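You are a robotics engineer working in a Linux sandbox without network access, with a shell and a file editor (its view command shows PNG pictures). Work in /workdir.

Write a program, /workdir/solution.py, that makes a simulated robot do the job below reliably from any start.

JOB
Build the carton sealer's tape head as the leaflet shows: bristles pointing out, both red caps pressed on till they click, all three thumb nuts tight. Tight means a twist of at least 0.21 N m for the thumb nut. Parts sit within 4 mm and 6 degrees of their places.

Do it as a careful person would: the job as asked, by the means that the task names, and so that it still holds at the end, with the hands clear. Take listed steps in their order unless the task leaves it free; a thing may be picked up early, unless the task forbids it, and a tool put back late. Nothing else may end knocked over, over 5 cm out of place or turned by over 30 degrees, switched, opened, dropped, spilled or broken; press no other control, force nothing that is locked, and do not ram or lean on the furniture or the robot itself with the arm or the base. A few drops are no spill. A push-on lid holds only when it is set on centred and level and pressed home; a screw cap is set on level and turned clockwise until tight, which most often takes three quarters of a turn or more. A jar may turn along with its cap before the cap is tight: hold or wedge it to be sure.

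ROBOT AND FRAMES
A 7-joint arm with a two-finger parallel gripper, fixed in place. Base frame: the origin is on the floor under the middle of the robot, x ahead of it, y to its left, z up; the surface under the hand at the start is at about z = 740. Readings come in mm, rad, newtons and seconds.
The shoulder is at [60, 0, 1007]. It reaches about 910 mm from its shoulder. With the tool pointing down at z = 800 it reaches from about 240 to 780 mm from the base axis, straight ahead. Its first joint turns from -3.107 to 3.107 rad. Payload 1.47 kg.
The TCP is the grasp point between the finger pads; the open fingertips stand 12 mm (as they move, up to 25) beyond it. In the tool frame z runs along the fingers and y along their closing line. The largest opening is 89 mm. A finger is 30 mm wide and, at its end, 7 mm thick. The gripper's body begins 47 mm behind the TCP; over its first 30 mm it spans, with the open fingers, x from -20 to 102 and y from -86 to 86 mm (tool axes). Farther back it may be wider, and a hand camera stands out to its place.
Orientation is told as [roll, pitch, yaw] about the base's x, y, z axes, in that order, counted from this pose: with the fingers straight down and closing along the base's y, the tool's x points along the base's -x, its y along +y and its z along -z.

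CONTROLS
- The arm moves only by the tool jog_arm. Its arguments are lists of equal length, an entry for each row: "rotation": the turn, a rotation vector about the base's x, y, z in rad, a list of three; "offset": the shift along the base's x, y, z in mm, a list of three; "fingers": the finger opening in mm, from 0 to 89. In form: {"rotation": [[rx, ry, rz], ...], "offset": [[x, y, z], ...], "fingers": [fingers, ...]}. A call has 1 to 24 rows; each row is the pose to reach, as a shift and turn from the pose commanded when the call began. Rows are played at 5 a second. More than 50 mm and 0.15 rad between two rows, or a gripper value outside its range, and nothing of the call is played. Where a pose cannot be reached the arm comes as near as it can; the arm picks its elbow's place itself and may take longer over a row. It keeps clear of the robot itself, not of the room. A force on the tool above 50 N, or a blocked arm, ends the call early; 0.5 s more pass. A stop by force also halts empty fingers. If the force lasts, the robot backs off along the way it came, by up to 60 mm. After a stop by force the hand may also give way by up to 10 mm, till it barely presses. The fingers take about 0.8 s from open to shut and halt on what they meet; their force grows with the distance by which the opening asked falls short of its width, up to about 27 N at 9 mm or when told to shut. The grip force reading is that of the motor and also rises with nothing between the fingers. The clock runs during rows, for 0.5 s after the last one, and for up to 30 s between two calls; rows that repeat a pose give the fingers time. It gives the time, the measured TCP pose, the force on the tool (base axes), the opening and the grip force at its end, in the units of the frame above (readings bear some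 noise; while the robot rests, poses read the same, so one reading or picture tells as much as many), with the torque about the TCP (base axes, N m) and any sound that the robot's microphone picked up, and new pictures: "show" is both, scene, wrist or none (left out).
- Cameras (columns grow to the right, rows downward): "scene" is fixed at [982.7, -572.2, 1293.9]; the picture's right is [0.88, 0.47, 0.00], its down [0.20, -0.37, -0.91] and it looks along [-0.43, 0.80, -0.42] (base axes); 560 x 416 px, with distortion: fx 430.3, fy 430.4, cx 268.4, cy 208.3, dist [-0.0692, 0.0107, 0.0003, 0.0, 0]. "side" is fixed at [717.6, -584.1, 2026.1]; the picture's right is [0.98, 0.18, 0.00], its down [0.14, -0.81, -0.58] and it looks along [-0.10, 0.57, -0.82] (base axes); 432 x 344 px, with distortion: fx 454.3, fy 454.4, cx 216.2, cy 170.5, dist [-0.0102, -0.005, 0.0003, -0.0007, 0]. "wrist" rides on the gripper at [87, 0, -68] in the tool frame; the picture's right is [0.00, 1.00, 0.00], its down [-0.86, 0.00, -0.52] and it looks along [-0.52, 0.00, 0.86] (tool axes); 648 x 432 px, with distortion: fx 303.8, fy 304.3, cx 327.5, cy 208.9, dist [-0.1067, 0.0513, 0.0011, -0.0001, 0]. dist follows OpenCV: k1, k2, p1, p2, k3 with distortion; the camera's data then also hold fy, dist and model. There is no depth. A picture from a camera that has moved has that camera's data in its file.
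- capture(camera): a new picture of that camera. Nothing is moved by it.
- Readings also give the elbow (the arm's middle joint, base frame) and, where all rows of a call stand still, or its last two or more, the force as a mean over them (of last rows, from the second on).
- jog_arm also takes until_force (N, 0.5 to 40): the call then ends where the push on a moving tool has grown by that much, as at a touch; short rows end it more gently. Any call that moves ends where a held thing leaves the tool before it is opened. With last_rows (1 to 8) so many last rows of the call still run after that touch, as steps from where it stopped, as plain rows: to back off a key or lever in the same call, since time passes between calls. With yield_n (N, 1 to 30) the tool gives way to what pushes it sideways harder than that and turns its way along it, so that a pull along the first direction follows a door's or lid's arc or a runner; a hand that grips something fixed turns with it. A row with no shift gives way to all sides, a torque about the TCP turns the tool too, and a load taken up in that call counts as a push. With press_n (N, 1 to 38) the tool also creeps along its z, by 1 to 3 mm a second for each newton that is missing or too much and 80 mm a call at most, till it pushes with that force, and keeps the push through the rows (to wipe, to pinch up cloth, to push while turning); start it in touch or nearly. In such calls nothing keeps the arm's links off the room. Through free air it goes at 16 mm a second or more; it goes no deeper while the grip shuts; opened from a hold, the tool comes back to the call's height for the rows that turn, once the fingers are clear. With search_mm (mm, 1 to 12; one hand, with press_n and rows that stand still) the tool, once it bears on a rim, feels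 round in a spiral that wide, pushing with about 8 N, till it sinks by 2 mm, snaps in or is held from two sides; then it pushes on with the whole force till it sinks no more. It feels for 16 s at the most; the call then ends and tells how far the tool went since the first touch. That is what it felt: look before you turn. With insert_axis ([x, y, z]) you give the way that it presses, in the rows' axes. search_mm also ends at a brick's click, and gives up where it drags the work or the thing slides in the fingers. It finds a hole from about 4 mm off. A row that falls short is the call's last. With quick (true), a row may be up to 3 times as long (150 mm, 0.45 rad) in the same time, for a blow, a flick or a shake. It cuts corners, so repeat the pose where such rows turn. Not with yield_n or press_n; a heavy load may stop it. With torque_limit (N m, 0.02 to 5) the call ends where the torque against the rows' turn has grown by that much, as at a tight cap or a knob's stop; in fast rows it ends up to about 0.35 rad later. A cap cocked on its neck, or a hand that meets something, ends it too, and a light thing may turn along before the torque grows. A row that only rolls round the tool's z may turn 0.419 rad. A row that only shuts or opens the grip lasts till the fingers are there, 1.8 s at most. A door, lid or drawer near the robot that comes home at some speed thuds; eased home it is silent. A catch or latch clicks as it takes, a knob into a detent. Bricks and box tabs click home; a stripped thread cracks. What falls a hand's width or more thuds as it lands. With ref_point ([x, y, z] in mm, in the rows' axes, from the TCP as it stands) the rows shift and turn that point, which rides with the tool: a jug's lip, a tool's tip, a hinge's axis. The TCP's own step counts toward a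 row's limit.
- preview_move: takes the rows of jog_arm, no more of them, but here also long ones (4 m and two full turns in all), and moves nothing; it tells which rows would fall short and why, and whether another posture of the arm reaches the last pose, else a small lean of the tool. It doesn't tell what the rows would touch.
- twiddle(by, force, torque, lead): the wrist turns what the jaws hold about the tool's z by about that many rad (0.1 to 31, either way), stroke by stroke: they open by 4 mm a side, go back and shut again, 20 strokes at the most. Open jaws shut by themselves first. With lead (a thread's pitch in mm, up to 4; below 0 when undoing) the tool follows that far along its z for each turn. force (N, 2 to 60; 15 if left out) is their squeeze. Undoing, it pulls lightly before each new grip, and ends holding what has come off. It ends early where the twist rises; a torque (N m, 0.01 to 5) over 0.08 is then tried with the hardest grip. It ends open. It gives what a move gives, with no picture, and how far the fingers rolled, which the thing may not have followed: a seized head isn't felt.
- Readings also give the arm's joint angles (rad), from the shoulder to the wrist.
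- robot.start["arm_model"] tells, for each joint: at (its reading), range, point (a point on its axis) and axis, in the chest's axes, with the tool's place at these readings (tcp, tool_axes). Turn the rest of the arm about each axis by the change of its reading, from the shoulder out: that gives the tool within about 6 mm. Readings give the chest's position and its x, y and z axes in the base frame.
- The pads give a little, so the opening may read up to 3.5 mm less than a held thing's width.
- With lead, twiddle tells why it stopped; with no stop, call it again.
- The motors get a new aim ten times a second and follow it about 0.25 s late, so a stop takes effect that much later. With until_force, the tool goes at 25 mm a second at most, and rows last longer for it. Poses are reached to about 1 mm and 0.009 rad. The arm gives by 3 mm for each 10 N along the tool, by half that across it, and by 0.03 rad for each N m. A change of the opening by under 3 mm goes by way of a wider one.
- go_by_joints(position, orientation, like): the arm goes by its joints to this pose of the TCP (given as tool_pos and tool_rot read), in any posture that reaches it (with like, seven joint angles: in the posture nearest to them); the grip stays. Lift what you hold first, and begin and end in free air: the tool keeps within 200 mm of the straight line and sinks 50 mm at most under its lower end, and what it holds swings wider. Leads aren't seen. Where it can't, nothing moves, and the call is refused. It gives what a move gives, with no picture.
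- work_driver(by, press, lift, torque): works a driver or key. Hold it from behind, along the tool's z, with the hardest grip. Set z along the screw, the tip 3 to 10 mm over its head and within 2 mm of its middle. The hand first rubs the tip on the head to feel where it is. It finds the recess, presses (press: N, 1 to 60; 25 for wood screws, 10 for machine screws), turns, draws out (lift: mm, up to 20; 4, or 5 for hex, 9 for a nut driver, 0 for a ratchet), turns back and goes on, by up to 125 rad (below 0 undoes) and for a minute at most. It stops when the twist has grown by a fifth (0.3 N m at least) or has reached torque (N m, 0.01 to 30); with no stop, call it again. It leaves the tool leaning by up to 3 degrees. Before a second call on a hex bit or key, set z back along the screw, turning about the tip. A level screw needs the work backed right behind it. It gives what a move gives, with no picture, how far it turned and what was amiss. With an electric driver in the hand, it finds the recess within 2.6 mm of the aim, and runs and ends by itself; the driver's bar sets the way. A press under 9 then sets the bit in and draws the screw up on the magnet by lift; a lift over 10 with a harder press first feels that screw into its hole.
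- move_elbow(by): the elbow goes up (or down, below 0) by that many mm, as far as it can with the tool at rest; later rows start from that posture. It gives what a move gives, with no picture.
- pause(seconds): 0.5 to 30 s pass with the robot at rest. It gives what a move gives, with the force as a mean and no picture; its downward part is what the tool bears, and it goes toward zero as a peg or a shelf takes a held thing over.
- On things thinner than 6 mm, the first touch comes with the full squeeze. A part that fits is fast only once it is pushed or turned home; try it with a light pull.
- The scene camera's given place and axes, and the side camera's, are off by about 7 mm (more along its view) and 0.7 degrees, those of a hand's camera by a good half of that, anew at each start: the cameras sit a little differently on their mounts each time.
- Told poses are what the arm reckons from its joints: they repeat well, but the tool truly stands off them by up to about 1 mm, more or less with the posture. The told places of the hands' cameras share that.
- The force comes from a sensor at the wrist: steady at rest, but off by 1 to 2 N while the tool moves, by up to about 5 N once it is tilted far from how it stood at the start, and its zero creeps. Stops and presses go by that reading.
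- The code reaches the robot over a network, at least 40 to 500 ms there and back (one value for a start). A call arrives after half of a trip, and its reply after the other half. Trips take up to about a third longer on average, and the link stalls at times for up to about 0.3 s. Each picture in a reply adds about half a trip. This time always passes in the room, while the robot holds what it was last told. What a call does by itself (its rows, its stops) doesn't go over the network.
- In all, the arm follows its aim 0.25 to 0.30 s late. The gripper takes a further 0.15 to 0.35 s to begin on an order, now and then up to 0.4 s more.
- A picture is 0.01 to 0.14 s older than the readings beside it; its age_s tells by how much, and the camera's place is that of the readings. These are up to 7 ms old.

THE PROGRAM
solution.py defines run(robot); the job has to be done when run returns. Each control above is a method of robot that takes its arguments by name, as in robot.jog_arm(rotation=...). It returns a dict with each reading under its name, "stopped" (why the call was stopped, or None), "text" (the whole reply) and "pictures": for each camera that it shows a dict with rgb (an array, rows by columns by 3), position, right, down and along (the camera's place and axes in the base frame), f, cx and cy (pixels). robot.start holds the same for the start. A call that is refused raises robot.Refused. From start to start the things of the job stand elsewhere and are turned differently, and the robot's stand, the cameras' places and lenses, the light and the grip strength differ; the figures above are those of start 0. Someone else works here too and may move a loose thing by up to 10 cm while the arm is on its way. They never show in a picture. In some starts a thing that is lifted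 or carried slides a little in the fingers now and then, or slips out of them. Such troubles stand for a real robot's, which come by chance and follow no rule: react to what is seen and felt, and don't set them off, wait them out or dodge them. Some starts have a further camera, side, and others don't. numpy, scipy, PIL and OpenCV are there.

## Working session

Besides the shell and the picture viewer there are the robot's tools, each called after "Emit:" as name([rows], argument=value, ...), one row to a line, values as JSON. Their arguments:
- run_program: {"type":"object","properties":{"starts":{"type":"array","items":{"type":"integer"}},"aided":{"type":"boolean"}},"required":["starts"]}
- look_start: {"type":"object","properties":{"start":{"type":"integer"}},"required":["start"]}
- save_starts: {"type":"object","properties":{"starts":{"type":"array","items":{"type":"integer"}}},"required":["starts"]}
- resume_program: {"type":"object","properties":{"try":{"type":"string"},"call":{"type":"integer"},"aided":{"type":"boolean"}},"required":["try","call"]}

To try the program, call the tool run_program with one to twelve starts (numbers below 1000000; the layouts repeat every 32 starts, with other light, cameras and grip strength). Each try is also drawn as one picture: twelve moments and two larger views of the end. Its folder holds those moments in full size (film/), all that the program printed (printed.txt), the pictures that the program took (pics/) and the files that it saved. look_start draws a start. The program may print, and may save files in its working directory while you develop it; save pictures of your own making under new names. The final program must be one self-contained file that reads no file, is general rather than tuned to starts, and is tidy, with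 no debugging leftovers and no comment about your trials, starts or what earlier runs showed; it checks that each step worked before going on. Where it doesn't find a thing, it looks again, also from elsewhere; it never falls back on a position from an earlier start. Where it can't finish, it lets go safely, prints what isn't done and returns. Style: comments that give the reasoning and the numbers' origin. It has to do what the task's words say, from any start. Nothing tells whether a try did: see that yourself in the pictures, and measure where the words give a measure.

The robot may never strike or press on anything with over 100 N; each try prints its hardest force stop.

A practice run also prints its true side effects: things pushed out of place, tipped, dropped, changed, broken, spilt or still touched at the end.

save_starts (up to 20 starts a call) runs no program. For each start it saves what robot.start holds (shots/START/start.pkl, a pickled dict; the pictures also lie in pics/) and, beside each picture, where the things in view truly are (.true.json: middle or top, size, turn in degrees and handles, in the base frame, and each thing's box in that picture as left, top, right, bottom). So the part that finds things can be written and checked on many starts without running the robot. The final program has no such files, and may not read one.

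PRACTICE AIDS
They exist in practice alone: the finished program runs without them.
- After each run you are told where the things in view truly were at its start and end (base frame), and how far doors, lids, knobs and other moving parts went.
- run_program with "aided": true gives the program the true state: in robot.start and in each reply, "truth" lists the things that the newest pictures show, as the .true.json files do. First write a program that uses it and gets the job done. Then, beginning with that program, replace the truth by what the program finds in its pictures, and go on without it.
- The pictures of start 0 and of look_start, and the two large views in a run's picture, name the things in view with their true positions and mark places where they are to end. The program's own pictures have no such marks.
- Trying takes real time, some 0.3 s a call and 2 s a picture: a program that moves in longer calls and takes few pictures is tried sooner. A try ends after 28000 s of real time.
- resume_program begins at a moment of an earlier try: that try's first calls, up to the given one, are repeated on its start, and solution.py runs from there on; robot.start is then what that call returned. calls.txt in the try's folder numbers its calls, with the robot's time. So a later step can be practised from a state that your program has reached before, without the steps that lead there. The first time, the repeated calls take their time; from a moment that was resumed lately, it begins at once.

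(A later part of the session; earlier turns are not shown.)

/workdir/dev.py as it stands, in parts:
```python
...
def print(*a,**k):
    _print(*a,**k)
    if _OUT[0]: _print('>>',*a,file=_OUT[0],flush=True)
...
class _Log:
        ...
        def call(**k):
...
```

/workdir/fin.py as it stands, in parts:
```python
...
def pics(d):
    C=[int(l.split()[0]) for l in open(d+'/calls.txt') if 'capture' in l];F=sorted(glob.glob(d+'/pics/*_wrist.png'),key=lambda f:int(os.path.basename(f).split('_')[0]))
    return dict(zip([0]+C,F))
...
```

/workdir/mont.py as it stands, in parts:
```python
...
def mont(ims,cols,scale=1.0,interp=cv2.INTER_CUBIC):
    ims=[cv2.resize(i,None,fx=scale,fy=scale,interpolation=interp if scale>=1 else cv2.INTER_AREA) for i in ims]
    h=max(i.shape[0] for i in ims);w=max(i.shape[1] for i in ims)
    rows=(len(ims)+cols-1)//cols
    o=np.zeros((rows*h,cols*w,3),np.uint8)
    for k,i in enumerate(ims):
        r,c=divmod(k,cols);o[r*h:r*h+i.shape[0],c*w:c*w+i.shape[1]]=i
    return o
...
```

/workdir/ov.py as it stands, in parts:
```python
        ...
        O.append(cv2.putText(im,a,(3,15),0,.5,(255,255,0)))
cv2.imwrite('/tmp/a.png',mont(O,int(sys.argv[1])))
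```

Emit:
run_program(starts=[96,97,98,99,100,101,102,103,104,105])

```text
start 96: the program ran to its end; ended at 1520 s after 372 calls; force stops 0; side effects: none; picture: runs/020_start96/film.png
truly, at the start (base frame, mm): tape head side plate middle [521.0, 367.0, 784.0], turned 122.0 degrees; black spacer middle [152.0, 401.0, 771.0], turned 37.0 degrees; black spacer middle [407.0, 606.0, 771.0], turned 15.0 degrees; black spacer middle [338.0, 695.0, 771.0], turned -86.0 degrees; white guide roller middle [423.0, 278.0, 767.0], turned -31.0 degrees; white guide roller middle [315.0, 453.0, 767.0], turned -122.0 degrees; knurled brass roller middle [105.0, 615.0, 767.0], turned -18.0 degrees; yellow swing arm middle [666.0, 257.0, 775.0], turned 51.0 degrees; orange rubber roller middle [14.0, 520.0, 765.0], turned 96.0 degrees; yellow swing arm middle [491.0, 132.0, 775.0], turned 101.0 degrees; orange rubber roller middle [352.0, 487.0, 765.0], turned 138.0 degrees; black link bar middle [350.0, 235.0, 759.0], turned -24.0 degrees; blue tape brush middle [571.0, -19.0, 770.0], turned 23.0 degrees; cover plate middle [857.0, 131.0, 766.0], turned 65.0 degrees; red retaining cap middle [431.0, 513.0, 748.0], turned 3.0 degrees; red retaining cap middle [209.0, 687.0, 748.0], turned -25.0 degrees
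truly, at the end (base frame, mm): tape head side plate middle [521.0, 366.0, 784.0], turned 121.0 degrees; black spacer middle [426.0, 437.0, 780.0], turned 100.0 degrees; black spacer middle [541.0, 249.0, 780.0], turned 73.0 degrees; black spacer middle [524.0, 368.0, 780.0], turned -176.0 degrees; white guide roller middle [448.0, 406.0, 782.0], turned -97.0 degrees; white guide roller middle [523.0, 283.0, 782.0], turned -62.0 degrees; knurled brass roller middle [485.0, 345.0, 782.0], turned -35.0 degrees; yellow swing arm middle [578.0, 322.0, 784.0], turned -4.0 degrees; orange rubber roller middle [527.0, 479.0, 782.0], turned 136.0 degrees; yellow swing arm middle [509.0, 438.0, 784.0], turned 66.0 degrees; orange rubber roller middle [623.0, 319.0, 782.0], turned 108.0 degrees; black link bar middle [550.0, 383.0, 760.0], turned 121.0 degrees; blue tape brush middle [574.0, 398.0, 779.0], turned 121.0 degrees; cover plate middle [521.0, 366.0, 827.0], turned 122.0 degrees; red retaining cap middle [623.0, 319.0, 816.0], turned -142.0 degrees; red retaining cap middle [527.0, 479.0, 816.0], turned -28.0 degrees
cover plate: it is not on its seat
thumb nut: stands up to 0.35 N m
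thumb nut: stands up to 0.42 N m
thumb nut: stands up to 0.35 N m
The tape head is built: each part was seen on its seat, the caps are pressed on, the nuts are tight.

start 97: the program ran to its end; ended at 1395 s after 406 calls; force stops 0; side effects: none; picture: runs/020_start97/film.png
truly, at the start (base frame, mm): tape head side plate middle [502.0, 373.0, 784.0], turned 124.0 degrees; black spacer middle [137.0, 448.0, 771.0], turned 52.0 degrees; black spacer middle [166.0, 424.0, 771.0], turned -72.0 degrees; black spacer middle [186.0, 614.0, 780.0], turned -57.0 degrees; white guide roller middle [617.0, 460.0, 767.0], turned -173.0 degrees; white guide roller middle [44.0, 615.0, 751.0], turned 47.0 degrees; knurled brass roller middle [90.0, 740.0, 767.0], turned 176.0 degrees; yellow swing arm middle [527.0, 142.0, 775.0], turned -29.0 degrees; orange rubber roller middle [224.0, 685.0, 765.0], turned -159.0 degrees; yellow swing arm middle [693.0, 174.0, 775.0], turned 147.0 degrees; orange rubber roller middle [355.0, 647.0, 765.0], turned 101.0 degrees; black link bar middle [367.0, 293.0, 759.0], turned -61.0 degrees; blue tape brush middle [657.0, 11.0, 770.0], turned 93.0 degrees; cover plate middle [866.0, 200.0, 770.0], turned 124.0 degrees; red retaining cap middle [395.0, 612.0, 748.0], turned -39.0 degrees; red retaining cap middle [346.0, 758.0, 748.0], turned -164.0 degrees
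truly, at the end (base frame, mm): tape head side plate middle [502.0, 372.0, 784.0], turned 124.0 degrees; black spacer middle [403.0, 439.0, 780.0], turned 23.0 degrees; black spacer middle [527.0, 257.0, 780.0], turned 59.0 degrees; black spacer middle [504.0, 374.0, 780.0], turned -95.0 degrees; white guide roller middle [508.0, 289.0, 782.0], turned -178.0 degrees; white guide roller middle [427.0, 409.0, 782.0], turned -28.0 degrees; knurled brass roller middle [467.0, 349.0, 782.0], turned 144.0 degrees; yellow swing arm middle [562.0, 331.0, 784.0], turned -1.0 degrees; orange rubber roller middle [502.0, 486.0, 782.0], turned -158.0 degrees; yellow swing arm middle [485.0, 444.0, 784.0], turned 69.0 degrees; orange rubber roller middle [607.0, 330.0, 782.0], turned -9.0 degrees; black link bar middle [530.0, 392.0, 760.0], turned 124.0 degrees; blue tape brush middle [553.0, 408.0, 779.0], turned 125.0 degrees; cover plate middle [502.0, 372.0, 827.0], turned 124.0 degrees; red retaining cap middle [607.0, 330.0, 816.0], turned -147.0 degrees; red retaining cap middle [501.0, 486.0, 816.0], turned 151.0 degrees
cover plate: it has slid too far in the fingers
thumb nut: stands up to 0.27 N m
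thumb nut: stands up to 0.38 N m
thumb nut: stands up to 0.38 N m
The tape head is built: each part was seen on its seat, the caps are pressed on, the nuts are tight.

start 98: the program ran to its end; ended at 1482 s after 364 calls; force stops 0; side effects: none; picture: runs/020_start98/film.png
truly, at the start (base frame, mm): tape head side plate middle [519.0, 21.0, 784.0], turned -90.0 degrees; black spacer middle [338.0, 335.0, 771.0], turned -44.0 degrees; black spacer middle [305.0, 118.0, 771.0], turned -131.0 degrees; black spacer middle [394.0, 130.0, 771.0], turned -105.0 degrees; white guide roller middle [640.0, 229.0, 767.0], turned 140.0 degrees; white guide roller middle [512.0, 494.0, 767.0], turned -51.0 degrees; knurled brass roller middle [410.0, 81.0, 767.0], turned 175.0 degrees; yellow swing arm middle [371.0, -435.0, 775.0], turned -116.0 degrees; orange rubber roller middle [323.0, 202.0, 758.0], turned 85.0 degrees; yellow swing arm middle [427.0, -229.0, 775.0], turned -27.0 degrees; orange rubber roller middle [320.0, 404.0, 765.0], turned 151.0 degrees; black link bar middle [345.0, 24.0, 759.0], turned -91.0 degrees; blue tape brush middle [402.0, -141.0, 770.0], turned 21.0 degrees; cover plate middle [602.0, -444.0, 756.0], turned -30.0 degrees; red retaining cap middle [576.0, 353.0, 748.0], turned -130.0 degrees; red retaining cap middle [572.0, 270.0, 748.0], turned -170.0 degrees
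truly, at the end (base frame, mm): tape head side plate middle [519.0, 21.0, 784.0], turned -90.0 degrees; black spacer middle [516.0, 21.0, 780.0], turned -77.0 degrees; black spacer middle [564.0, -89.0, 780.0], turned 103.0 degrees; black spacer middle [564.0, 131.0, 780.0], turned -34.0 degrees; white guide roller middle [561.0, 93.0, 782.0], turned 143.0 degrees; white guide roller middle [561.0, -50.0, 782.0], turned 166.0 degrees; knurled brass roller middle [561.0, 22.0, 782.0], turned 106.0 degrees; yellow swing arm middle [493.0, -46.0, 784.0], turned -145.0 degrees; orange rubber roller middle [456.0, -72.0, 782.0], turned 41.0 degrees; yellow swing arm middle [494.0, 90.0, 784.0], turned 144.0 degrees; orange rubber roller middle [457.0, 116.0, 782.0], turned 95.0 degrees; black link bar middle [486.0, 22.0, 760.0], turned 90.0 degrees; blue tape brush middle [458.0, 21.0, 779.0], turned -90.0 degrees; cover plate middle [520.0, 21.0, 827.0], turned -90.0 degrees; red retaining cap middle [456.0, -72.0, 816.0], turned 154.0 degrees; red retaining cap middle [457.0, 116.0, 816.0], turned 133.0 degrees
swing arm: it slipped out of the fingers
thumb nut: stands up to 0.26 N m
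thumb nut: stands up to 0.33 N m
thumb nut: stands up to 0.36 N m
The tape head is built: each part was seen on its seat, the caps are pressed on, the nuts are tight.

start 99: the program ran to its end; ended at 1318 s after 354 calls; force stops 0; side effects: none; picture: runs/020_start99/film.png
truly, at the start (base frame, mm): tape head side plate middle [485.0, -65.0, 784.0], turned -95.0 degrees; black spacer middle [549.0, 293.0, 771.0], turned 13.0 degrees; black spacer middle [361.0, 247.0, 780.0], turned 91.0 degrees; black spacer middle [368.0, -1.0, 771.0], turned 8.0 degrees; white guide roller middle [667.0, 255.0, 767.0], turned 25.0 degrees; white guide roller middle [458.0, 165.0, 767.0], turned 15.0 degrees; knurled brass roller middle [588.0, 247.0, 767.0], turned -23.0 degrees; yellow swing arm middle [321.0, -541.0, 775.0], turned -12.0 degrees; orange rubber roller middle [239.0, 117.0, 765.0], turned 90.0 degrees; yellow swing arm middle [362.0, -259.0, 775.0], turned -84.0 degrees; orange rubber roller middle [405.0, 138.0, 774.0], turned -114.0 degrees; black link bar middle [278.0, -6.0, 759.0], turned -88.0 degrees; blue tape brush middle [328.0, -409.0, 770.0], turned -147.0 degrees; cover plate middle [548.0, -368.0, 772.0], turned -109.0 degrees; red retaining cap middle [571.0, 104.0, 748.0], turned 64.0 degrees; red retaining cap middle [632.0, 88.0, 748.0], turned -62.0 degrees
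truly, at the end (base frame, mm): tape head side plate middle [485.0, -65.0, 784.0], turned -95.0 degrees; black spacer middle [519.0, -179.0, 780.0], turned -116.0 degrees; black spacer middle [481.0, -65.0, 780.0], turned 50.0 degrees; black spacer middle [539.0, 41.0, 780.0], turned 73.0 degrees; white guide roller middle [520.0, -140.0, 782.0], turned -105.0 degrees; white guide roller middle [532.0, 3.0, 782.0], turned 8.0 degrees; knurled brass roller middle [526.0, -69.0, 782.0], turned -11.0 degrees; yellow swing arm middle [453.0, -130.0, 784.0], turned -150.0 degrees; orange rubber roller middle [414.0, -153.0, 782.0], turned 124.0 degrees; yellow swing arm middle [465.0, 6.0, 784.0], turned 139.0 degrees; orange rubber roller middle [431.0, 35.0, 782.0], turned -176.0 degrees; black link bar middle [451.0, -61.0, 760.0], turned -95.0 degrees; blue tape brush middle [424.0, -59.0, 779.0], turned -95.0 degrees; cover plate middle [484.0, -65.0, 827.0], turned -95.0 degrees; red retaining cap middle [431.0, 35.0, 816.0], turned -2.0 degrees; red retaining cap middle [414.0, -153.0, 816.0], turned -109.0 degrees
thumb nut: stands up to 0.33 N m
thumb nut: stands up to 0.35 N m
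thumb nut: stands up to 0.29 N m
The tape head is built: each part was seen on its seat, the caps are pressed on, the nuts are tight.

start 100: the program ran to its end; ended at 1300 s after 339 calls; force stops 0; side effects: none; picture: runs/020_start100/film.png
truly, at the start (base frame, mm): tape head side plate middle [531.0, -114.0, 784.0], turned 34.0 degrees; black spacer middle [414.0, 175.0, 780.0], turned 176.0 degrees; black spacer middle [312.0, 157.0, 771.0], turned -22.0 degrees; black spacer middle [415.0, 99.0, 780.0], turned 107.0 degrees; white guide roller middle [373.0, 110.0, 776.0], turned -79.0 degrees; white guide roller middle [313.0, 289.0, 767.0], turned 159.0 degrees; knurled brass roller middle [461.0, 163.0, 776.0], turned 104.0 degrees; yellow swing arm middle [412.0, -388.0, 775.0], turned -137.0 degrees; orange rubber roller middle [409.0, 344.0, 765.0], turned 175.0 degrees; yellow swing arm middle [363.0, -517.0, 775.0], turned -91.0 degrees; orange rubber roller middle [313.0, -1.0, 765.0], turned 37.0 degrees; black link bar middle [342.0, -240.0, 759.0], turned -92.0 degrees; blue tape brush middle [314.0, -641.0, 770.0], turned 138.0 degrees; cover plate middle [571.0, -437.0, 772.0], turned 95.0 degrees; red retaining cap middle [645.0, 61.0, 748.0], turned -130.0 degrees; red retaining cap middle [542.0, 171.0, 748.0], turned -77.0 degrees
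truly, at the end (base frame, mm): tape head side plate middle [530.0, -113.0, 784.0], turned 34.0 degrees; black spacer middle [597.0, -15.0, 780.0], turned 133.0 degrees; black spacer middle [532.0, -117.0, 780.0], turned -84.0 degrees; black spacer middle [414.0, -138.0, 780.0], turned 144.0 degrees; white guide roller middle [447.0, -120.0, 782.0], turned -101.0 degrees; white guide roller middle [567.0, -39.0, 782.0], turned 151.0 degrees; knurled brass roller middle [507.0, -79.0, 782.0], turned -78.0 degrees; yellow swing arm middle [490.0, -173.0, 784.0], turned -90.0 degrees; orange rubber roller middle [644.0, -114.0, 782.0], turned 165.0 degrees; yellow swing arm middle [602.0, -98.0, 784.0], turned -21.0 degrees; orange rubber roller middle [489.0, -218.0, 782.0], turned -80.0 degrees; black link bar middle [550.0, -142.0, 760.0], turned 34.0 degrees; blue tape brush middle [565.0, -164.0, 779.0], turned 35.0 degrees; cover plate middle [531.0, -113.0, 827.0], turned 34.0 degrees; red retaining cap middle [489.0, -218.0, 816.0], turned -103.0 degrees; red retaining cap middle [644.0, -114.0, 816.0], turned -49.0 degrees
thumb nut: stands up to 0.42 N m
thumb nut: stands up to 0.24 N m
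thumb nut: stands up to 0.34 N m
The tape head is built: each part was seen on its seat, the caps are pressed on, the nuts are tight.

start 101: the program ran to its end; ended at 1547 s after 471 calls; force stops 0; side effects: none; picture: runs/020_start101/film.png
truly, at the start (base frame, mm): tape head side plate middle [582.0, 215.0, 784.0], turned -50.0 degrees; black spacer middle [433.0, 549.0, 771.0], turned 177.0 degrees; black spacer middle [707.0, 251.0, 771.0], turned -16.0 degrees; black spacer middle [541.0, 603.0, 771.0], turned -112.0 degrees; white guide roller middle [436.0, 202.0, 767.0], turned -168.0 degrees; white guide roller middle [238.0, 272.0, 767.0], turned 108.0 degrees; knurled brass roller middle [480.0, 172.0, 767.0], turned 127.0 degrees; yellow swing arm middle [635.0, -13.0, 775.0], turned -160.0 degrees; orange rubber roller middle [254.0, 518.0, 765.0], turned -65.0 degrees; yellow swing arm middle [799.0, -74.0, 775.0], turned 148.0 degrees; orange rubber roller middle [452.0, 362.0, 758.0], turned 134.0 degrees; black link bar middle [492.0, 69.0, 759.0], turned -50.0 degrees; blue tape brush middle [743.0, 95.0, 770.0], turned 70.0 degrees; cover plate middle [955.0, 29.0, 768.0], turned 96.0 degrees; red retaining cap middle [227.0, 602.0, 748.0], turned 41.0 degrees; red retaining cap middle [314.0, 498.0, 748.0], turned 48.0 degrees
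truly, at the end (base frame, mm): tape head side plate middle [582.0, 215.0, 784.0], turned -50.0 degrees; black spacer middle [687.0, 161.0, 780.0], turned 15.0 degrees; black spacer middle [545.0, 327.0, 780.0], turned 57.0 degrees; black spacer middle [579.0, 213.0, 780.0], turned -110.0 degrees; white guide roller middle [567.0, 297.0, 782.0], turned -91.0 degrees; white guide roller middle [660.0, 187.0, 782.0], turned -22.0 degrees; knurled brass roller middle [613.0, 242.0, 782.0], turned 128.0 degrees; yellow swing arm middle [518.0, 249.0, 784.0], turned -174.0 degrees; orange rubber roller middle [595.0, 102.0, 782.0], turned -124.0 degrees; yellow swing arm middle [606.0, 146.0, 784.0], turned -104.0 degrees; orange rubber roller middle [473.0, 244.0, 782.0], turned -89.0 degrees; black link bar middle [556.0, 193.0, 760.0], turned 130.0 degrees; blue tape brush middle [535.0, 176.0, 779.0], turned -49.0 degrees; cover plate middle [582.0, 215.0, 829.0], turned -50.0 degrees; red retaining cap middle [595.0, 102.0, 816.0], turned -24.0 degrees; red retaining cap middle [473.0, 245.0, 816.0], turned 16.0 degrees
thumb nut: stands up to 0.30 N m
thumb nut: it is not on its seat
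thumb nut: stands up to 0.37 N m
thumb nut: it is not on its seat
thumb nut: stands up to 0.25 N m
thumb nut: it is not on its seat
thumb nut: stands up to 0.38 N m
thumb nut: stands up to 0.31 N m
thumb nut: stands up to 0.30 N m
The tape head is built: each part was seen on its seat, the caps are pressed on, the nuts are tight.

start 102: the program ran to its end; ended at 1457 s after 400 calls; force stops 0; side effects: none; picture: runs/020_start102/film.png
truly, at the start (base frame, mm): tape head side plate middle [497.0, -113.0, 784.0], turned -106.0 degrees; black spacer middle [456.0, 103.0, 771.0], turned 113.0 degrees; black spacer middle [310.0, 328.0, 771.0], turned 56.0 degrees; black spacer middle [295.0, 269.0, 771.0], turned 21.0 degrees; white guide roller middle [552.0, 407.0, 767.0], turned 119.0 degrees; white guide roller middle [604.0, 400.0, 767.0], turned -161.0 degrees; knurled brass roller middle [367.0, 299.0, 776.0], turned -92.0 degrees; yellow swing arm middle [350.0, -482.0, 775.0], turned -86.0 degrees; orange rubber roller middle [343.0, 49.0, 765.0], turned -179.0 degrees; yellow swing arm middle [644.0, -233.0, 775.0], turned 86.0 degrees; orange rubber roller middle [317.0, 186.0, 765.0], turned -161.0 degrees; black link bar middle [331.0, -75.0, 759.0], turned -99.0 degrees; blue tape brush middle [542.0, -569.0, 770.0], turned 95.0 degrees; cover plate middle [664.0, -432.0, 771.0], turned 177.0 degrees; red retaining cap middle [660.0, 246.0, 748.0], turned 76.0 degrees; red retaining cap middle [642.0, -89.0, 748.0], turned 9.0 degrees
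truly, at the end (base frame, mm): tape head side plate middle [497.0, -113.0, 784.0], turned -106.0 degrees; black spacer middle [570.0, -19.0, 780.0], turned 157.0 degrees; black spacer middle [494.0, -112.0, 780.0], turned 16.0 degrees; black spacer middle [510.0, -231.0, 780.0], turned -167.0 degrees; white guide roller middle [556.0, -55.0, 782.0], turned 148.0 degrees; white guide roller middle [518.0, -193.0, 782.0], turned 50.0 degrees; knurled brass roller middle [537.0, -124.0, 782.0], turned -76.0 degrees; yellow swing arm middle [454.0, -172.0, 784.0], turned -160.0 degrees; orange rubber roller middle [461.0, -6.0, 782.0], turned 66.0 degrees; yellow swing arm middle [490.0, -40.0, 784.0], turned 130.0 degrees; orange rubber roller middle [411.0, -187.0, 782.0], turned -146.0 degrees; black link bar middle [465.0, -104.0, 760.0], turned -105.0 degrees; blue tape brush middle [438.0, -96.0, 779.0], turned -106.0 degrees; cover plate middle [498.0, -113.0, 827.0], turned -106.0 degrees; red retaining cap middle [412.0, -187.0, 816.0], turned 71.0 degrees; red retaining cap middle [462.0, -6.0, 816.0], turned -73.0 degrees
orange roller: stopped in row 13: the held thing left the tool; the commanded pose is now the measured one
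cover plate: it is not on its seat
thumb nut: stands up to 0.30 N m
thumb nut: stands up to 0.35 N m
thumb nut: stands up to 0.35 N m
The tape head is built: each part was seen on its seat, the caps are pressed on, the nuts are tight.

start 103: the program ran to its end; ended at 1357 s after 372 calls; force stops 0; side effects: none; picture: runs/020_start103/film.png
truly, at the start (base frame, mm): tape head side plate middle [544.0, -68.0, 784.0], turned -92.0 degrees; black spacer middle [436.0, 85.0, 771.0], turned -138.0 degrees; black spacer middle [625.0, 382.0, 771.0], turned 85.0 degrees; black spacer middle [470.0, 336.0, 771.0], turned 131.0 degrees; white guide roller middle [442.0, 22.0, 767.0], turned -168.0 degrees; white guide roller middle [276.0, 308.0, 776.0], turned -179.0 degrees; knurled brass roller middle [518.0, 153.0, 767.0], turned -164.0 degrees; yellow swing arm middle [354.0, -487.0, 775.0], turned -178.0 degrees; orange rubber roller middle [495.0, 244.0, 765.0], turned -22.0 degrees; yellow swing arm middle [387.0, -316.0, 775.0], turned 96.0 degrees; orange rubber roller middle [590.0, 167.0, 765.0], turned 137.0 degrees; black link bar middle [314.0, -53.0, 759.0], turned -88.0 degrees; blue tape brush middle [432.0, -204.0, 770.0], turned 119.0 degrees; cover plate middle [552.0, -382.0, 772.0], turned 86.0 degrees; red retaining cap middle [457.0, 426.0, 748.0], turned 167.0 degrees; red retaining cap middle [670.0, 328.0, 748.0], turned 97.0 degrees
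truly, at the end (base frame, mm): tape head side plate middle [543.0, -68.0, 784.0], turned -92.0 degrees; black spacer middle [591.0, 40.0, 780.0], turned -56.0 degrees; black spacer middle [540.0, -67.0, 780.0], turned 62.0 degrees; black spacer middle [584.0, -180.0, 780.0], turned -15.0 degrees; white guide roller middle [587.0, 3.0, 782.0], turned -111.0 degrees; white guide roller middle [583.0, -141.0, 782.0], turned 21.0 degrees; knurled brass roller middle [585.0, -69.0, 782.0], turned -144.0 degrees; yellow swing arm middle [515.0, -135.0, 784.0], turned -147.0 degrees; orange rubber roller middle [477.0, -160.0, 782.0], turned -24.0 degrees; yellow swing arm middle [520.0, 1.0, 784.0], turned 143.0 degrees; orange rubber roller middle [484.0, 27.0, 782.0], turned 154.0 degrees; black link bar middle [510.0, -67.0, 760.0], turned 88.0 degrees; blue tape brush middle [482.0, -66.0, 779.0], turned -92.0 degrees; cover plate middle [544.0, -68.0, 827.0], turned -92.0 degrees; red retaining cap middle [477.0, -160.0, 816.0], turned 99.0 degrees; red retaining cap middle [484.0, 28.0, 816.0], turned 177.0 degrees
orange roller: the fingers shut to 0 mm, not 36
thumb nut: stands up to 0.36 N m
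thumb nut: stands up to 0.30 N m
thumb nut: stands up to 0.34 N m
The tape head is built: each part was seen on its seat, the caps are pressed on, the nuts are tight.

start 104: the program ran to its end; ended at 1338 s after 349 calls; force stops 0; side effects: none; picture: runs/020_start104/film.png
truly, at the start (base frame, mm): tape head side plate middle [521.0, -150.0, 784.0], turned -97.0 degrees; black spacer middle [361.0, 136.0, 780.0], turned -17.0 degrees; black spacer middle [610.0, 62.0, 771.0], turned 163.0 degrees; black spacer middle [319.0, -103.0, 771.0], turned 24.0 degrees; white guide roller middle [655.0, 13.0, 767.0], turned -52.0 degrees; white guide roller middle [389.0, 321.0, 767.0], turned -45.0 degrees; knurled brass roller middle [331.0, -17.0, 767.0], turned 28.0 degrees; yellow swing arm middle [357.0, -460.0, 775.0], turned 109.0 degrees; orange rubber roller middle [775.0, 95.0, 765.0], turned -128.0 degrees; yellow swing arm middle [455.0, -346.0, 775.0], turned 39.0 degrees; orange rubber roller middle [545.0, 25.0, 765.0], turned 83.0 degrees; black link bar middle [379.0, -162.0, 759.0], turned -84.0 degrees; blue tape brush middle [677.0, -470.0, 770.0], turned -68.0 degrees; cover plate middle [478.0, -623.0, 756.0], turned 2.0 degrees; red retaining cap middle [578.0, 133.0, 748.0], turned 77.0 degrees; red retaining cap middle [312.0, 342.0, 748.0], turned -176.0 degrees
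truly, at the end (base frame, mm): tape head side plate middle [521.0, -149.0, 784.0], turned -97.0 degrees; black spacer middle [517.0, -149.0, 780.0], turned -59.0 degrees; black spacer middle [577.0, -45.0, 780.0], turned -165.0 degrees; black spacer middle [552.0, -264.0, 780.0], turned -88.0 degrees; white guide roller middle [570.0, -83.0, 782.0], turned 12.0 degrees; white guide roller middle [553.0, -225.0, 782.0], turned 171.0 degrees; knurled brass roller middle [562.0, -154.0, 782.0], turned 59.0 degrees; yellow swing arm middle [486.0, -214.0, 784.0], turned -152.0 degrees; orange rubber roller middle [447.0, -235.0, 782.0], turned 133.0 degrees; yellow swing arm middle [502.0, -79.0, 784.0], turned 138.0 degrees; orange rubber roller middle [469.0, -49.0, 782.0], turned 72.0 degrees; black link bar middle [487.0, -145.0, 760.0], turned 83.0 degrees; blue tape brush middle [460.0, -143.0, 779.0], turned -97.0 degrees; cover plate middle [520.0, -150.0, 827.0], turned -97.0 degrees; red retaining cap middle [469.0, -49.0, 816.0], turned 25.0 degrees; red retaining cap middle [447.0, -235.0, 816.0], turned 69.0 degrees
thumb nut: stands up to 0.31 N m
thumb nut: stands up to 0.29 N m
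thumb nut: stands up to 0.27 N m
The tape head is built: each part was seen on its seat, the caps are pressed on, the nuts are tight.

start 105: the program ran to its end; ended at 1360 s after 337 calls; force stops 0; side effects: none; picture: runs/020_start105/film.png
truly, at the start (base frame, mm): tape head side plate middle [568.0, -95.0, 784.0], turned -70.0 degrees; black spacer middle [563.0, 93.0, 771.0], turned -74.0 degrees; black spacer middle [405.0, 357.0, 771.0], turned -116.0 degrees; black spacer middle [372.0, 39.0, 771.0], turned 99.0 degrees; white guide roller middle [429.0, -116.0, 767.0], turned 79.0 degrees; white guide roller middle [585.0, 149.0, 767.0], turned -132.0 degrees; knurled brass roller middle [272.0, -132.0, 767.0], turned -171.0 degrees; yellow swing arm middle [304.0, -268.0, 775.0], turned 79.0 degrees; orange rubber roller middle [568.0, 283.0, 765.0], turned -16.0 degrees; yellow swing arm middle [527.0, -302.0, 775.0], turned 43.0 degrees; orange rubber roller middle [313.0, 238.0, 765.0], turned 12.0 degrees; black link bar middle [355.0, -101.0, 759.0], turned -94.0 degrees; blue tape brush middle [404.0, -502.0, 770.0], turned -126.0 degrees; cover plate middle [604.0, -538.0, 766.0], turned -49.0 degrees; red retaining cap middle [659.0, 221.0, 748.0], turned -21.0 degrees; red retaining cap middle [604.0, 336.0, 748.0], turned 62.0 degrees
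truly, at the end (base frame, mm): tape head side plate middle [568.0, -95.0, 784.0], turned -70.0 degrees; black spacer middle [573.0, 23.0, 780.0], turned -172.0 degrees; black spacer middle [564.0, -96.0, 780.0], turned -167.0 degrees; black spacer middle [647.0, -184.0, 780.0], turned 60.0 degrees; white guide roller middle [582.0, -14.0, 782.0], turned 154.0 degrees; white guide roller middle [632.0, -149.0, 782.0], turned 122.0 degrees; yellow swing arm middle [566.0, -169.0, 784.0], turned -125.0 degrees; orange rubber roller middle [476.0, -29.0, 782.0], turned -50.0 degrees; yellow swing arm middle [520.0, -41.0, 784.0], turned 165.0 degrees; orange rubber roller middle [540.0, -206.0, 782.0], turned -25.0 degrees; black link bar middle [535.0, -107.0, 760.0], turned -70.0 degrees; blue tape brush middle [510.0, -116.0, 779.0], turned -70.0 degrees; cover plate middle [568.0, -95.0, 827.0], turned -70.0 degrees; red retaining cap middle [476.0, -29.0, 816.0], turned -105.0 degrees; red retaining cap middle [540.0, -206.0, 816.0], turned -38.0 degrees; thumb nut middle [565.0, -97.0, 822.0], turned 53.0 degrees
thumb nut: stands up to 0.34 N m
thumb nut: stands up to 0.28 N m
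thumb nut: stands up to 0.32 N m
The tape head is built: each part was seen on its seat, the caps are pressed on, the nuts are tight.
```

```bash
cd /workdir; export OMP_NUM_THREADS=1; for s in 101; do awk '$1>270{printf "%s%s ", $1,substr($4,1,1)}' runs/020_start$s/calls.txt; echo; done; for s in 96 102; do awk '$1>235&&$1<340{printf "%s%s ", $1,substr($4,1,1)}' runs/020_start$s/calls.txt; echo; done; awk '$1>170&&$1<275&&/capt/{printf "%s ", $1}' runs/020_start105/calls.txt
```

```text
271j 272j 273c 274j 275c 276j 277j 278j 279j 280j 281j 282j 283j 284c 285j 286g 287j 288c 289j 290j 291c 292j 293j 294c 295j 296c 297j 298j 299t 300j 301j 302j 303j 304j 305j 306j 307j 308j 309c 310j 311c 312j 313j 314j 315c 316j 317c 318j 319c 320j 321c 322j 323j 324c 325j 326t 327j 328j 329j 330j 331j 332c 333j 334c 335j 336j 337j 338c 339j 340c 341j 342c 343j 344c 345j 346j 347c 348j 349t 350j 351j 352j 353j 354j 355j 356j 357c 358j 359c 360j 361j 362j 363c 364j 365c 366j 367c 368j 369g 370j 371c 372j 373c 374j 375c 376j 377c 378j 379g 380j 381c 382j 383c 384j 385c 386j 387c 388j 389c 390j 391g 392j 393c 394j 395c 396j 397j 398c 399j 400t 401j 402j 403j 404j 405j 406j 407c 408j 409c 410j 411g 412j 413c 414j 415j 416c 417j 418j 419c 420j 421c 422j 423j 424t 425j 426t 427j 428t 429j 430j 431j 432j 433j 434c 435j 436c 437j 438j 439c 440j 441j 442c 443j 444c 445j 446j 447t 448j 449t 450j 451j 452j 453j 454j 455j 456j 457j 458j 459t 460j 461j 462j 463j 464j 465j 466j 467c 468j 469j 470g 471j 
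236c 237j 238c 239j 240j 241c 242j 243j 244c 245j 246c 247j 248j 249j 250j 251c 252j 253c 254j 255j 256c 257j 258j 259c 260j 261c 262j 263j 264j 265j 266j 267j 268j 269j 270j 271j 272j 273j 274c 275j 276g 277j 278c 279j 280j 281j 282c 283j 284c 285j 286c 287j 288c 289j 290j 291c 292j 293j 294c 295j 296c 297j 298j 299j 300j 301c 302j 303c 304j 305j 306c 307j 308j 309c 310j 311c 312j 313j 314t 315j 316t 317j 318t 319j 320j 321j 322j 323j 324c 325j 326c 327j 328j 329c 330j 331j 332c 333j 334c 335j 336j 337t 338j 339t 
236j 237c 238j 239j 240j 241c 242j 243c 244j 245j 246j 247j 248j 249j 250j 251j 252j 253j 254j 255j 256c 257j 258c 259j 260j 261c 262j 263j 264c 265j 266c 267j 268j 269j 270j 271j 272j 273j 274j 275j 276j 277j 278j 279c 280j 281c 282j 283j 284c 285j 286j 287c 288j 289c 290j 291c 292j 293j 294j 295j 296j 297j 298j 299j 300j 301j 302j 303j 304c 305j 306c 307j 308j 309j 310c 311j 312c 313j 314c 315j 316c 317j 318j 319c 320j 321j 322c 323j 324c 325j 326j 327j 328j 329c 330j 331c 332j 333j 334c 335j 336j 337c 338j 339c 
172 174 177 180 182 187 189 192 195 197 202 204 207 210 212 217 219 222 225 227 232 234 237 240 242 247 249 252 255 257 262 266 269 272 274 
```

```bash
cd /workdir; export OMP_NUM_THREADS=1; cat > fv.py <<'E'
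"""fv.py cols scale rundir call... : wrist pictures of final-build runs -> /tmp/a.png"""
from fin import *
O=[];s=float(sys.argv[2])
for a in sys.argv[3:]:
    if a.startswith('runs'): P=pics(a);n=a.split('start')[-1]
    else:
        im=cv2.resize(cv2.imread(P[int(a)]),None,fx=s,fy=s,interpolation=cv2.INTER_AREA if s<1 else cv2.INTER_CUBIC);O.append(cv2.putText(im,f'{n}:{a}',(5,20),0,.7,(0,255,255),2))
cv2.imwrite('/tmp/a.png',mont(O,int(sys.argv[1])))
E
python3 fv.py 3 0.9 runs/020_start101 273 275 284 309 311 467 runs/020_start105 252 255 266
```

```text
(no output)
```

View /tmp/a.png

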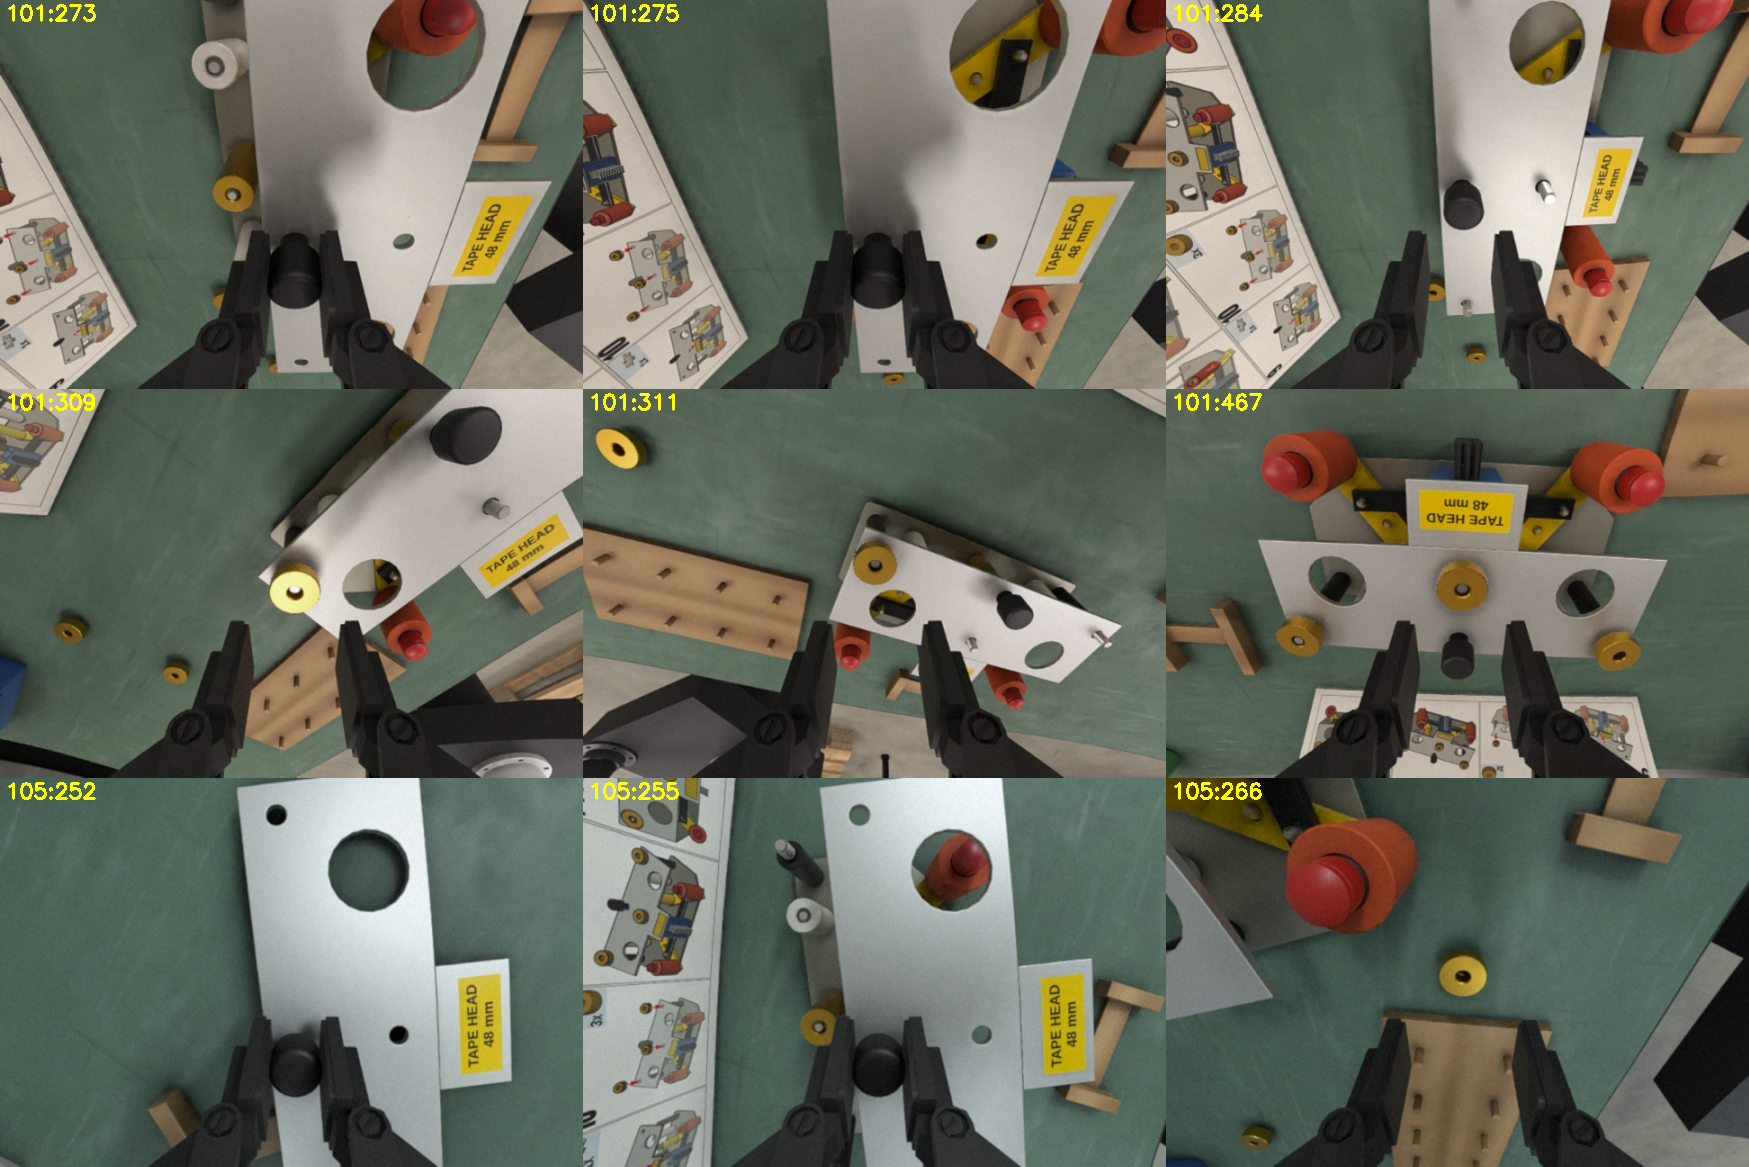

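```bash
cd /workdir
python3 - <<'E'
import glob,re
for d in sorted(glob.glob('/workdir/runs/01[45]_start*')):
    L=open(d+'/log.txt').read().splitlines();cur=None;seq=[]
    for l in L+['0 == end']:
        if '==' in l:
            if len(seq)>2 or cur and 'cover' in cur: print(d[-7:],cur,' | '.join(seq))
            cur=l.split('==')[1][:7];seq=[]
        m=re.search(r'(\d+) +(down|entry \w+) (\S+) (\[.*?\])',l)
        if m and cur and ('cover' in cur or 'black' in cur): seq.append(f'{m[2][0]}{m[3]} {m[4]}')
E
```

```text
start40  black  e-5.00 [0.3 0 -0.1] | d66.28 [0.1 -0.5 -0.1] | d1.08 [1.4 0.7 3.6]
start40  black  e-5.00 [0.4 -0.1 -0.2] | d67.00 [0.4 -0.1 0.5] | d67.00 [0.3 0.4 0.6] | d22.90 [3.4 1.2 0.2]
start40  cover  e-5.00 [0.1 -0.2 -1.9] | d1.23 [-0.6 0 2.2]
start49  cover  e-5.00 [-0.4 -0.5 -1.7] | d0.74 [-1.0 -1.1 2.4]
start50  black  e-5.00 [-0.1 -0.3 -1.1] | d66.34 [0 -0.4 -1.1] | d65.84 [0.2 -0.5 -1.0] | d0.84 [1.8 -4.0 1.0]
start50  cover  e-5.00 [0.3 -0.6 -3.0] | d0.85 [0.7 0.1 0.2]
start52  black  e-5.00 [0.5 -0.3 -0.3] | d66.93 [0.2 -0.4 0.8] | d66.23 [-0.3 -0.7 -0.1] | d0.74 [1.1 3.9 2.1]
start52  cover  e-5.00 [-0.3 -0.2 -2.2] | d2.43 [-0.7 -0.5 -2.4]
start53  black  e-5.00 [-0.3 -0.3 0.1] | d65.67 [-0.5 -0.7 0.4] | d66.08 [1.1 -0.7 -0.2] | d65.78 [1.2 -1.9 -0.1] | d65.68 [1.8 -1.3 0.5] | d65.88 [-0.2 -0.3 -0.3]
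start53  black  e-5.00 [-0.2 -0.4 -0.6] | d67.43 [-0.8 -0.5 0.9] | d66.54 [-1.0 -0.7 -0.5] | d1.24 [1.0 3.3 3.2]
start53  cover  e-5.00 [-0.8 -0.4 -2.7] | d2.06 [-0.7 -0.3 -2.5]
start54  cover  e-5.00 [0.9 -0.8 -1.8] | d0.84 [1.4 -1.6 0.8]
start56  black  e-5.00 [-0.2 -0.1 -0.6] | d66.86 [-0.3 0 0.5] | d0.87 [-0.2 0 0.2]
start56  black  e-5.00 [0.5 0 -0.8] | d66.20 [-0.1 0.1 -0.2] | d0.80 [0.3 -0.5 0.2]
start56  cover  e-5.00 [0.4 0 -2.6] | d1.13 [0.2 0.1 -2.6]
start60  black  e-5.00 [0 0.6 -1.1] | d66.09 [0 0.6 -1.2] | d66.59 [-0.8 1.1 0.7] | d66.59 [-0.5 -0.1 -0.2] | d66.49 [0.8 0.4 0] | d66.49 [-0.2 0.5 0]
start60  cover  e-5.00 [0 1.0 -2.7] | d4.30 [-0.1 0.7 -2.9] | d5.22 [-0.5 1.1 -2.8] | d4.93 [-0.1 1.0 -3.0] | d0.78 [-0.2 0.9 -3.0]
start61  black  e-5.00 [-0.2 0.4 -0.5] | d66.97 [-0.3 0 -0.5] | d67.10 [-0.2 0.3 -0.6] | d67.29 [0 -0.9 0.6] | d67.59 [0 -0.2 0.3] | d67.28 [-1.3 -0.7 0.1]
start61  cover  e-5.00 [-0.1 1.1 -2.9] | d0.49 [-0.7 0.7 1.4]
start63  black  e-5.00 [-0.5 0.6 -0.3] | d66.64 [-0.6 0.7 0.2] | d66.14 [-0.6 0.6 -0.5] | d66.14 [-0.7 1.4 0.5] | d66.04 [-1.4 0.5 0.3] | d0.14 [0.4 1.1 0.6]
start63  black  e-5.00 [-0.4 0.5 -0.6] | d66.90 [-0.7 0.3 -0.4] | d66.91 [-0.9 0.1 -0.4] | d1.00 [-0.5 -3.3 1.4]
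start63  cover  e-5.00 [-0.6 0.9 -2.7] | d0.76 [-0.6 0.7 -2.7]
start57  black  e-5.00 [-0.2 -0.1 -0.4] | d65.77 [-0.3 0.4 -0.5] | d0.46 [-0.9 -0.4 0]
start57  cover  e-5.00 [-0.4 -0.6 -2.5] | d2.41 [-0.4 -0.3 -2.0]
start59  black  e-5.00 [0.3 -0.2 0.1] | d67.08 [0.6 0.1 -0.5] | d66.87 [0.5 0 0.6] | d0.77 [-0.6 -1.1 3.5]
start59  cover  e-5.00 [0.3 0 -2.9] | d-1.50 [0.8 -0.1 -0.3]
start64  black  e-5.00 [-0.2 0 -0.2] | d65.89 [-0.1 -0.3 -0.6] | d0.57 [-0.8 -0.5 2.0]
start64  cover  e-5.00 [-1.4 0.4 -2.9] | d-1.50 [-2.2 -0.5 1.5]
start65  cover  e-5.00 [-0.7 0.5 -2.1] | d-1.50 [-1.2 -0.3 1.6]
start66  black  e-5.00 [0.2 0.2 -0.2] | d67.21 [0.5 0.4 0.4] | d66.71 [0.3 0.1 -0.3] | d67.01 [1.6 2.1 0] | d66.91 [0 1.1 0.1] | d67.01 [2.1 2.2 -0.4]
start66  black  e-5.00 [0 0.2 -0.4] | d66.76 [0.6 -0.3 0.1] | d0.86 [-1.5 0.4 4.8]
start66  black  e-5.00 [0 0 -0.3] | d67.35 [-0.3 0.5 0.2] | d67.05 [-0.1 -0.4 -0.1] | d0.95 [1.8 -2.5 3.9]
start66  cover  e-5.00 [-0.2 0.1 -2.2] | d-1.50 [-1.1 0.1 2.7]
start67  black  e-5.00 [0.7 0.3 0.3] | d66.96 [1.0 0.2 0.1] | d66.76 [0.5 0.1 0.4] | d66.86 [0.7 -1.8 0.8] | d66.66 [0.8 -0.7 1.0] | d66.66 [0.4 -0.8 0.9]
start67  black  e-5.00 [1.7 0.1 0] | d66.62 [1.6 0 -0.3] | d66.92 [1.8 0 -0.4] | d66.83 [1.5 -0.7 0.6] | d66.92 [1.2 -0.5 0.6] | d66.72 [1.0 -0.7 0.7]
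start67  cover  e-5.00 [1.7 0 -2.3] | d4.60 [1.8 0.5 -2.0] | d3.95 [1.6 0.2 -2.2] | d4.30 [1.5 0 -2.1] | d3.30 [1.8 0.5 -2.4] | d3.30 [0 0 -2.2]
start68  black  e-5.00 [0.4 0.6 -0.7] | d66.81 [-0.2 0.5 0.7] | d66.92 [0.9 1.3 0.5] | d1.01 [2.3 1.6 -0.8]
start68  black  e-5.00 [0.1 0.2 -1.1] | d65.20 [-0.3 0.3 -0.6] | d66.10 [0.2 1.0 -0.3] | d1.11 [3.5 3.8 1.6]
start68  cover  e-5.00 [-0.3 0.3 -2.7] | d4.61 [-0.3 0.2 -2.6] | d4.81 [-0.7 0.9 -2.1] | d4.97 [-0.7 0.4 -2.9] | d2.72 [-0.1 0.2 -2.9] | d2.98 [-2.0 2.9 -2.5]
start69  black  e-5.00 [-0.8 0.4 -0.8] | d67.83 [-1.4 0.9 0.6] | d1.73 [-1.0 -0.3 4.2]
start69  black  e-5.00 [-0.6 0.6 -0.6] | d68.16 [-1.0 0.3 0.1] | d1.74 [-1.1 0.7 0.3]
start69  cover  e-5.00 [-1.2 0.3 -3.1] | d2.81 [-1.1 0.2 -2.6] | d3.05 [2.1 -0.2 -2.1] | d2.24 [-1.1 0.5 -2.1]
start76  cover  e-5.00 [-0.1 -0.3 -2.7] | d-1.50 [0.2 0.4 0.8]
start78  black  e-5.00 [0.7 0.1 0.6] | d66.76 [0.5 -0.3 0.5] | d67.16 [1.2 0 1.2] | d66.96 [3.2 0.9 0.1] | d66.96 [2.9 1.3 0.9] | d66.86 [2.0 1.0 1.7]
start78  cover  e-5.00 [0.5 -0.2 -1.5] | d3.48 [0.6 -0.3 -1.5] | d4.17 [1.0 0.3 -1.2] | d1.92 [0.8 0.4 -1.0]
start87  black  e-5.00 [0.6 -0.2 -0.3] | d65.98 [-0.1 0.5 0.6] | d65.89 [-0.4 0.4 0.6] | d65.78 [0.7 0.2 0.7] | d65.79 [1.8 0.1 0.6] | d65.88 [0.9 0.5 0.3]
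start87  cover  e-5.00 [-0.1 0.7 -2.4] | d-1.50 [0.2 0.3 0.3]
start90  black  e-5.00 [-0.1 0 -0.2] | d68.06 [-0.1 0 0.1] | d68.06 [0 0.5 0.4] | d67.98 [3.2 0.7 -0.9] | d1.85 [0.3 0.4 0.3]
start90  cover  e-5.00 [0 -0.2 -2.5] | d0.53 [-0.6 -0.1 1.3]
```

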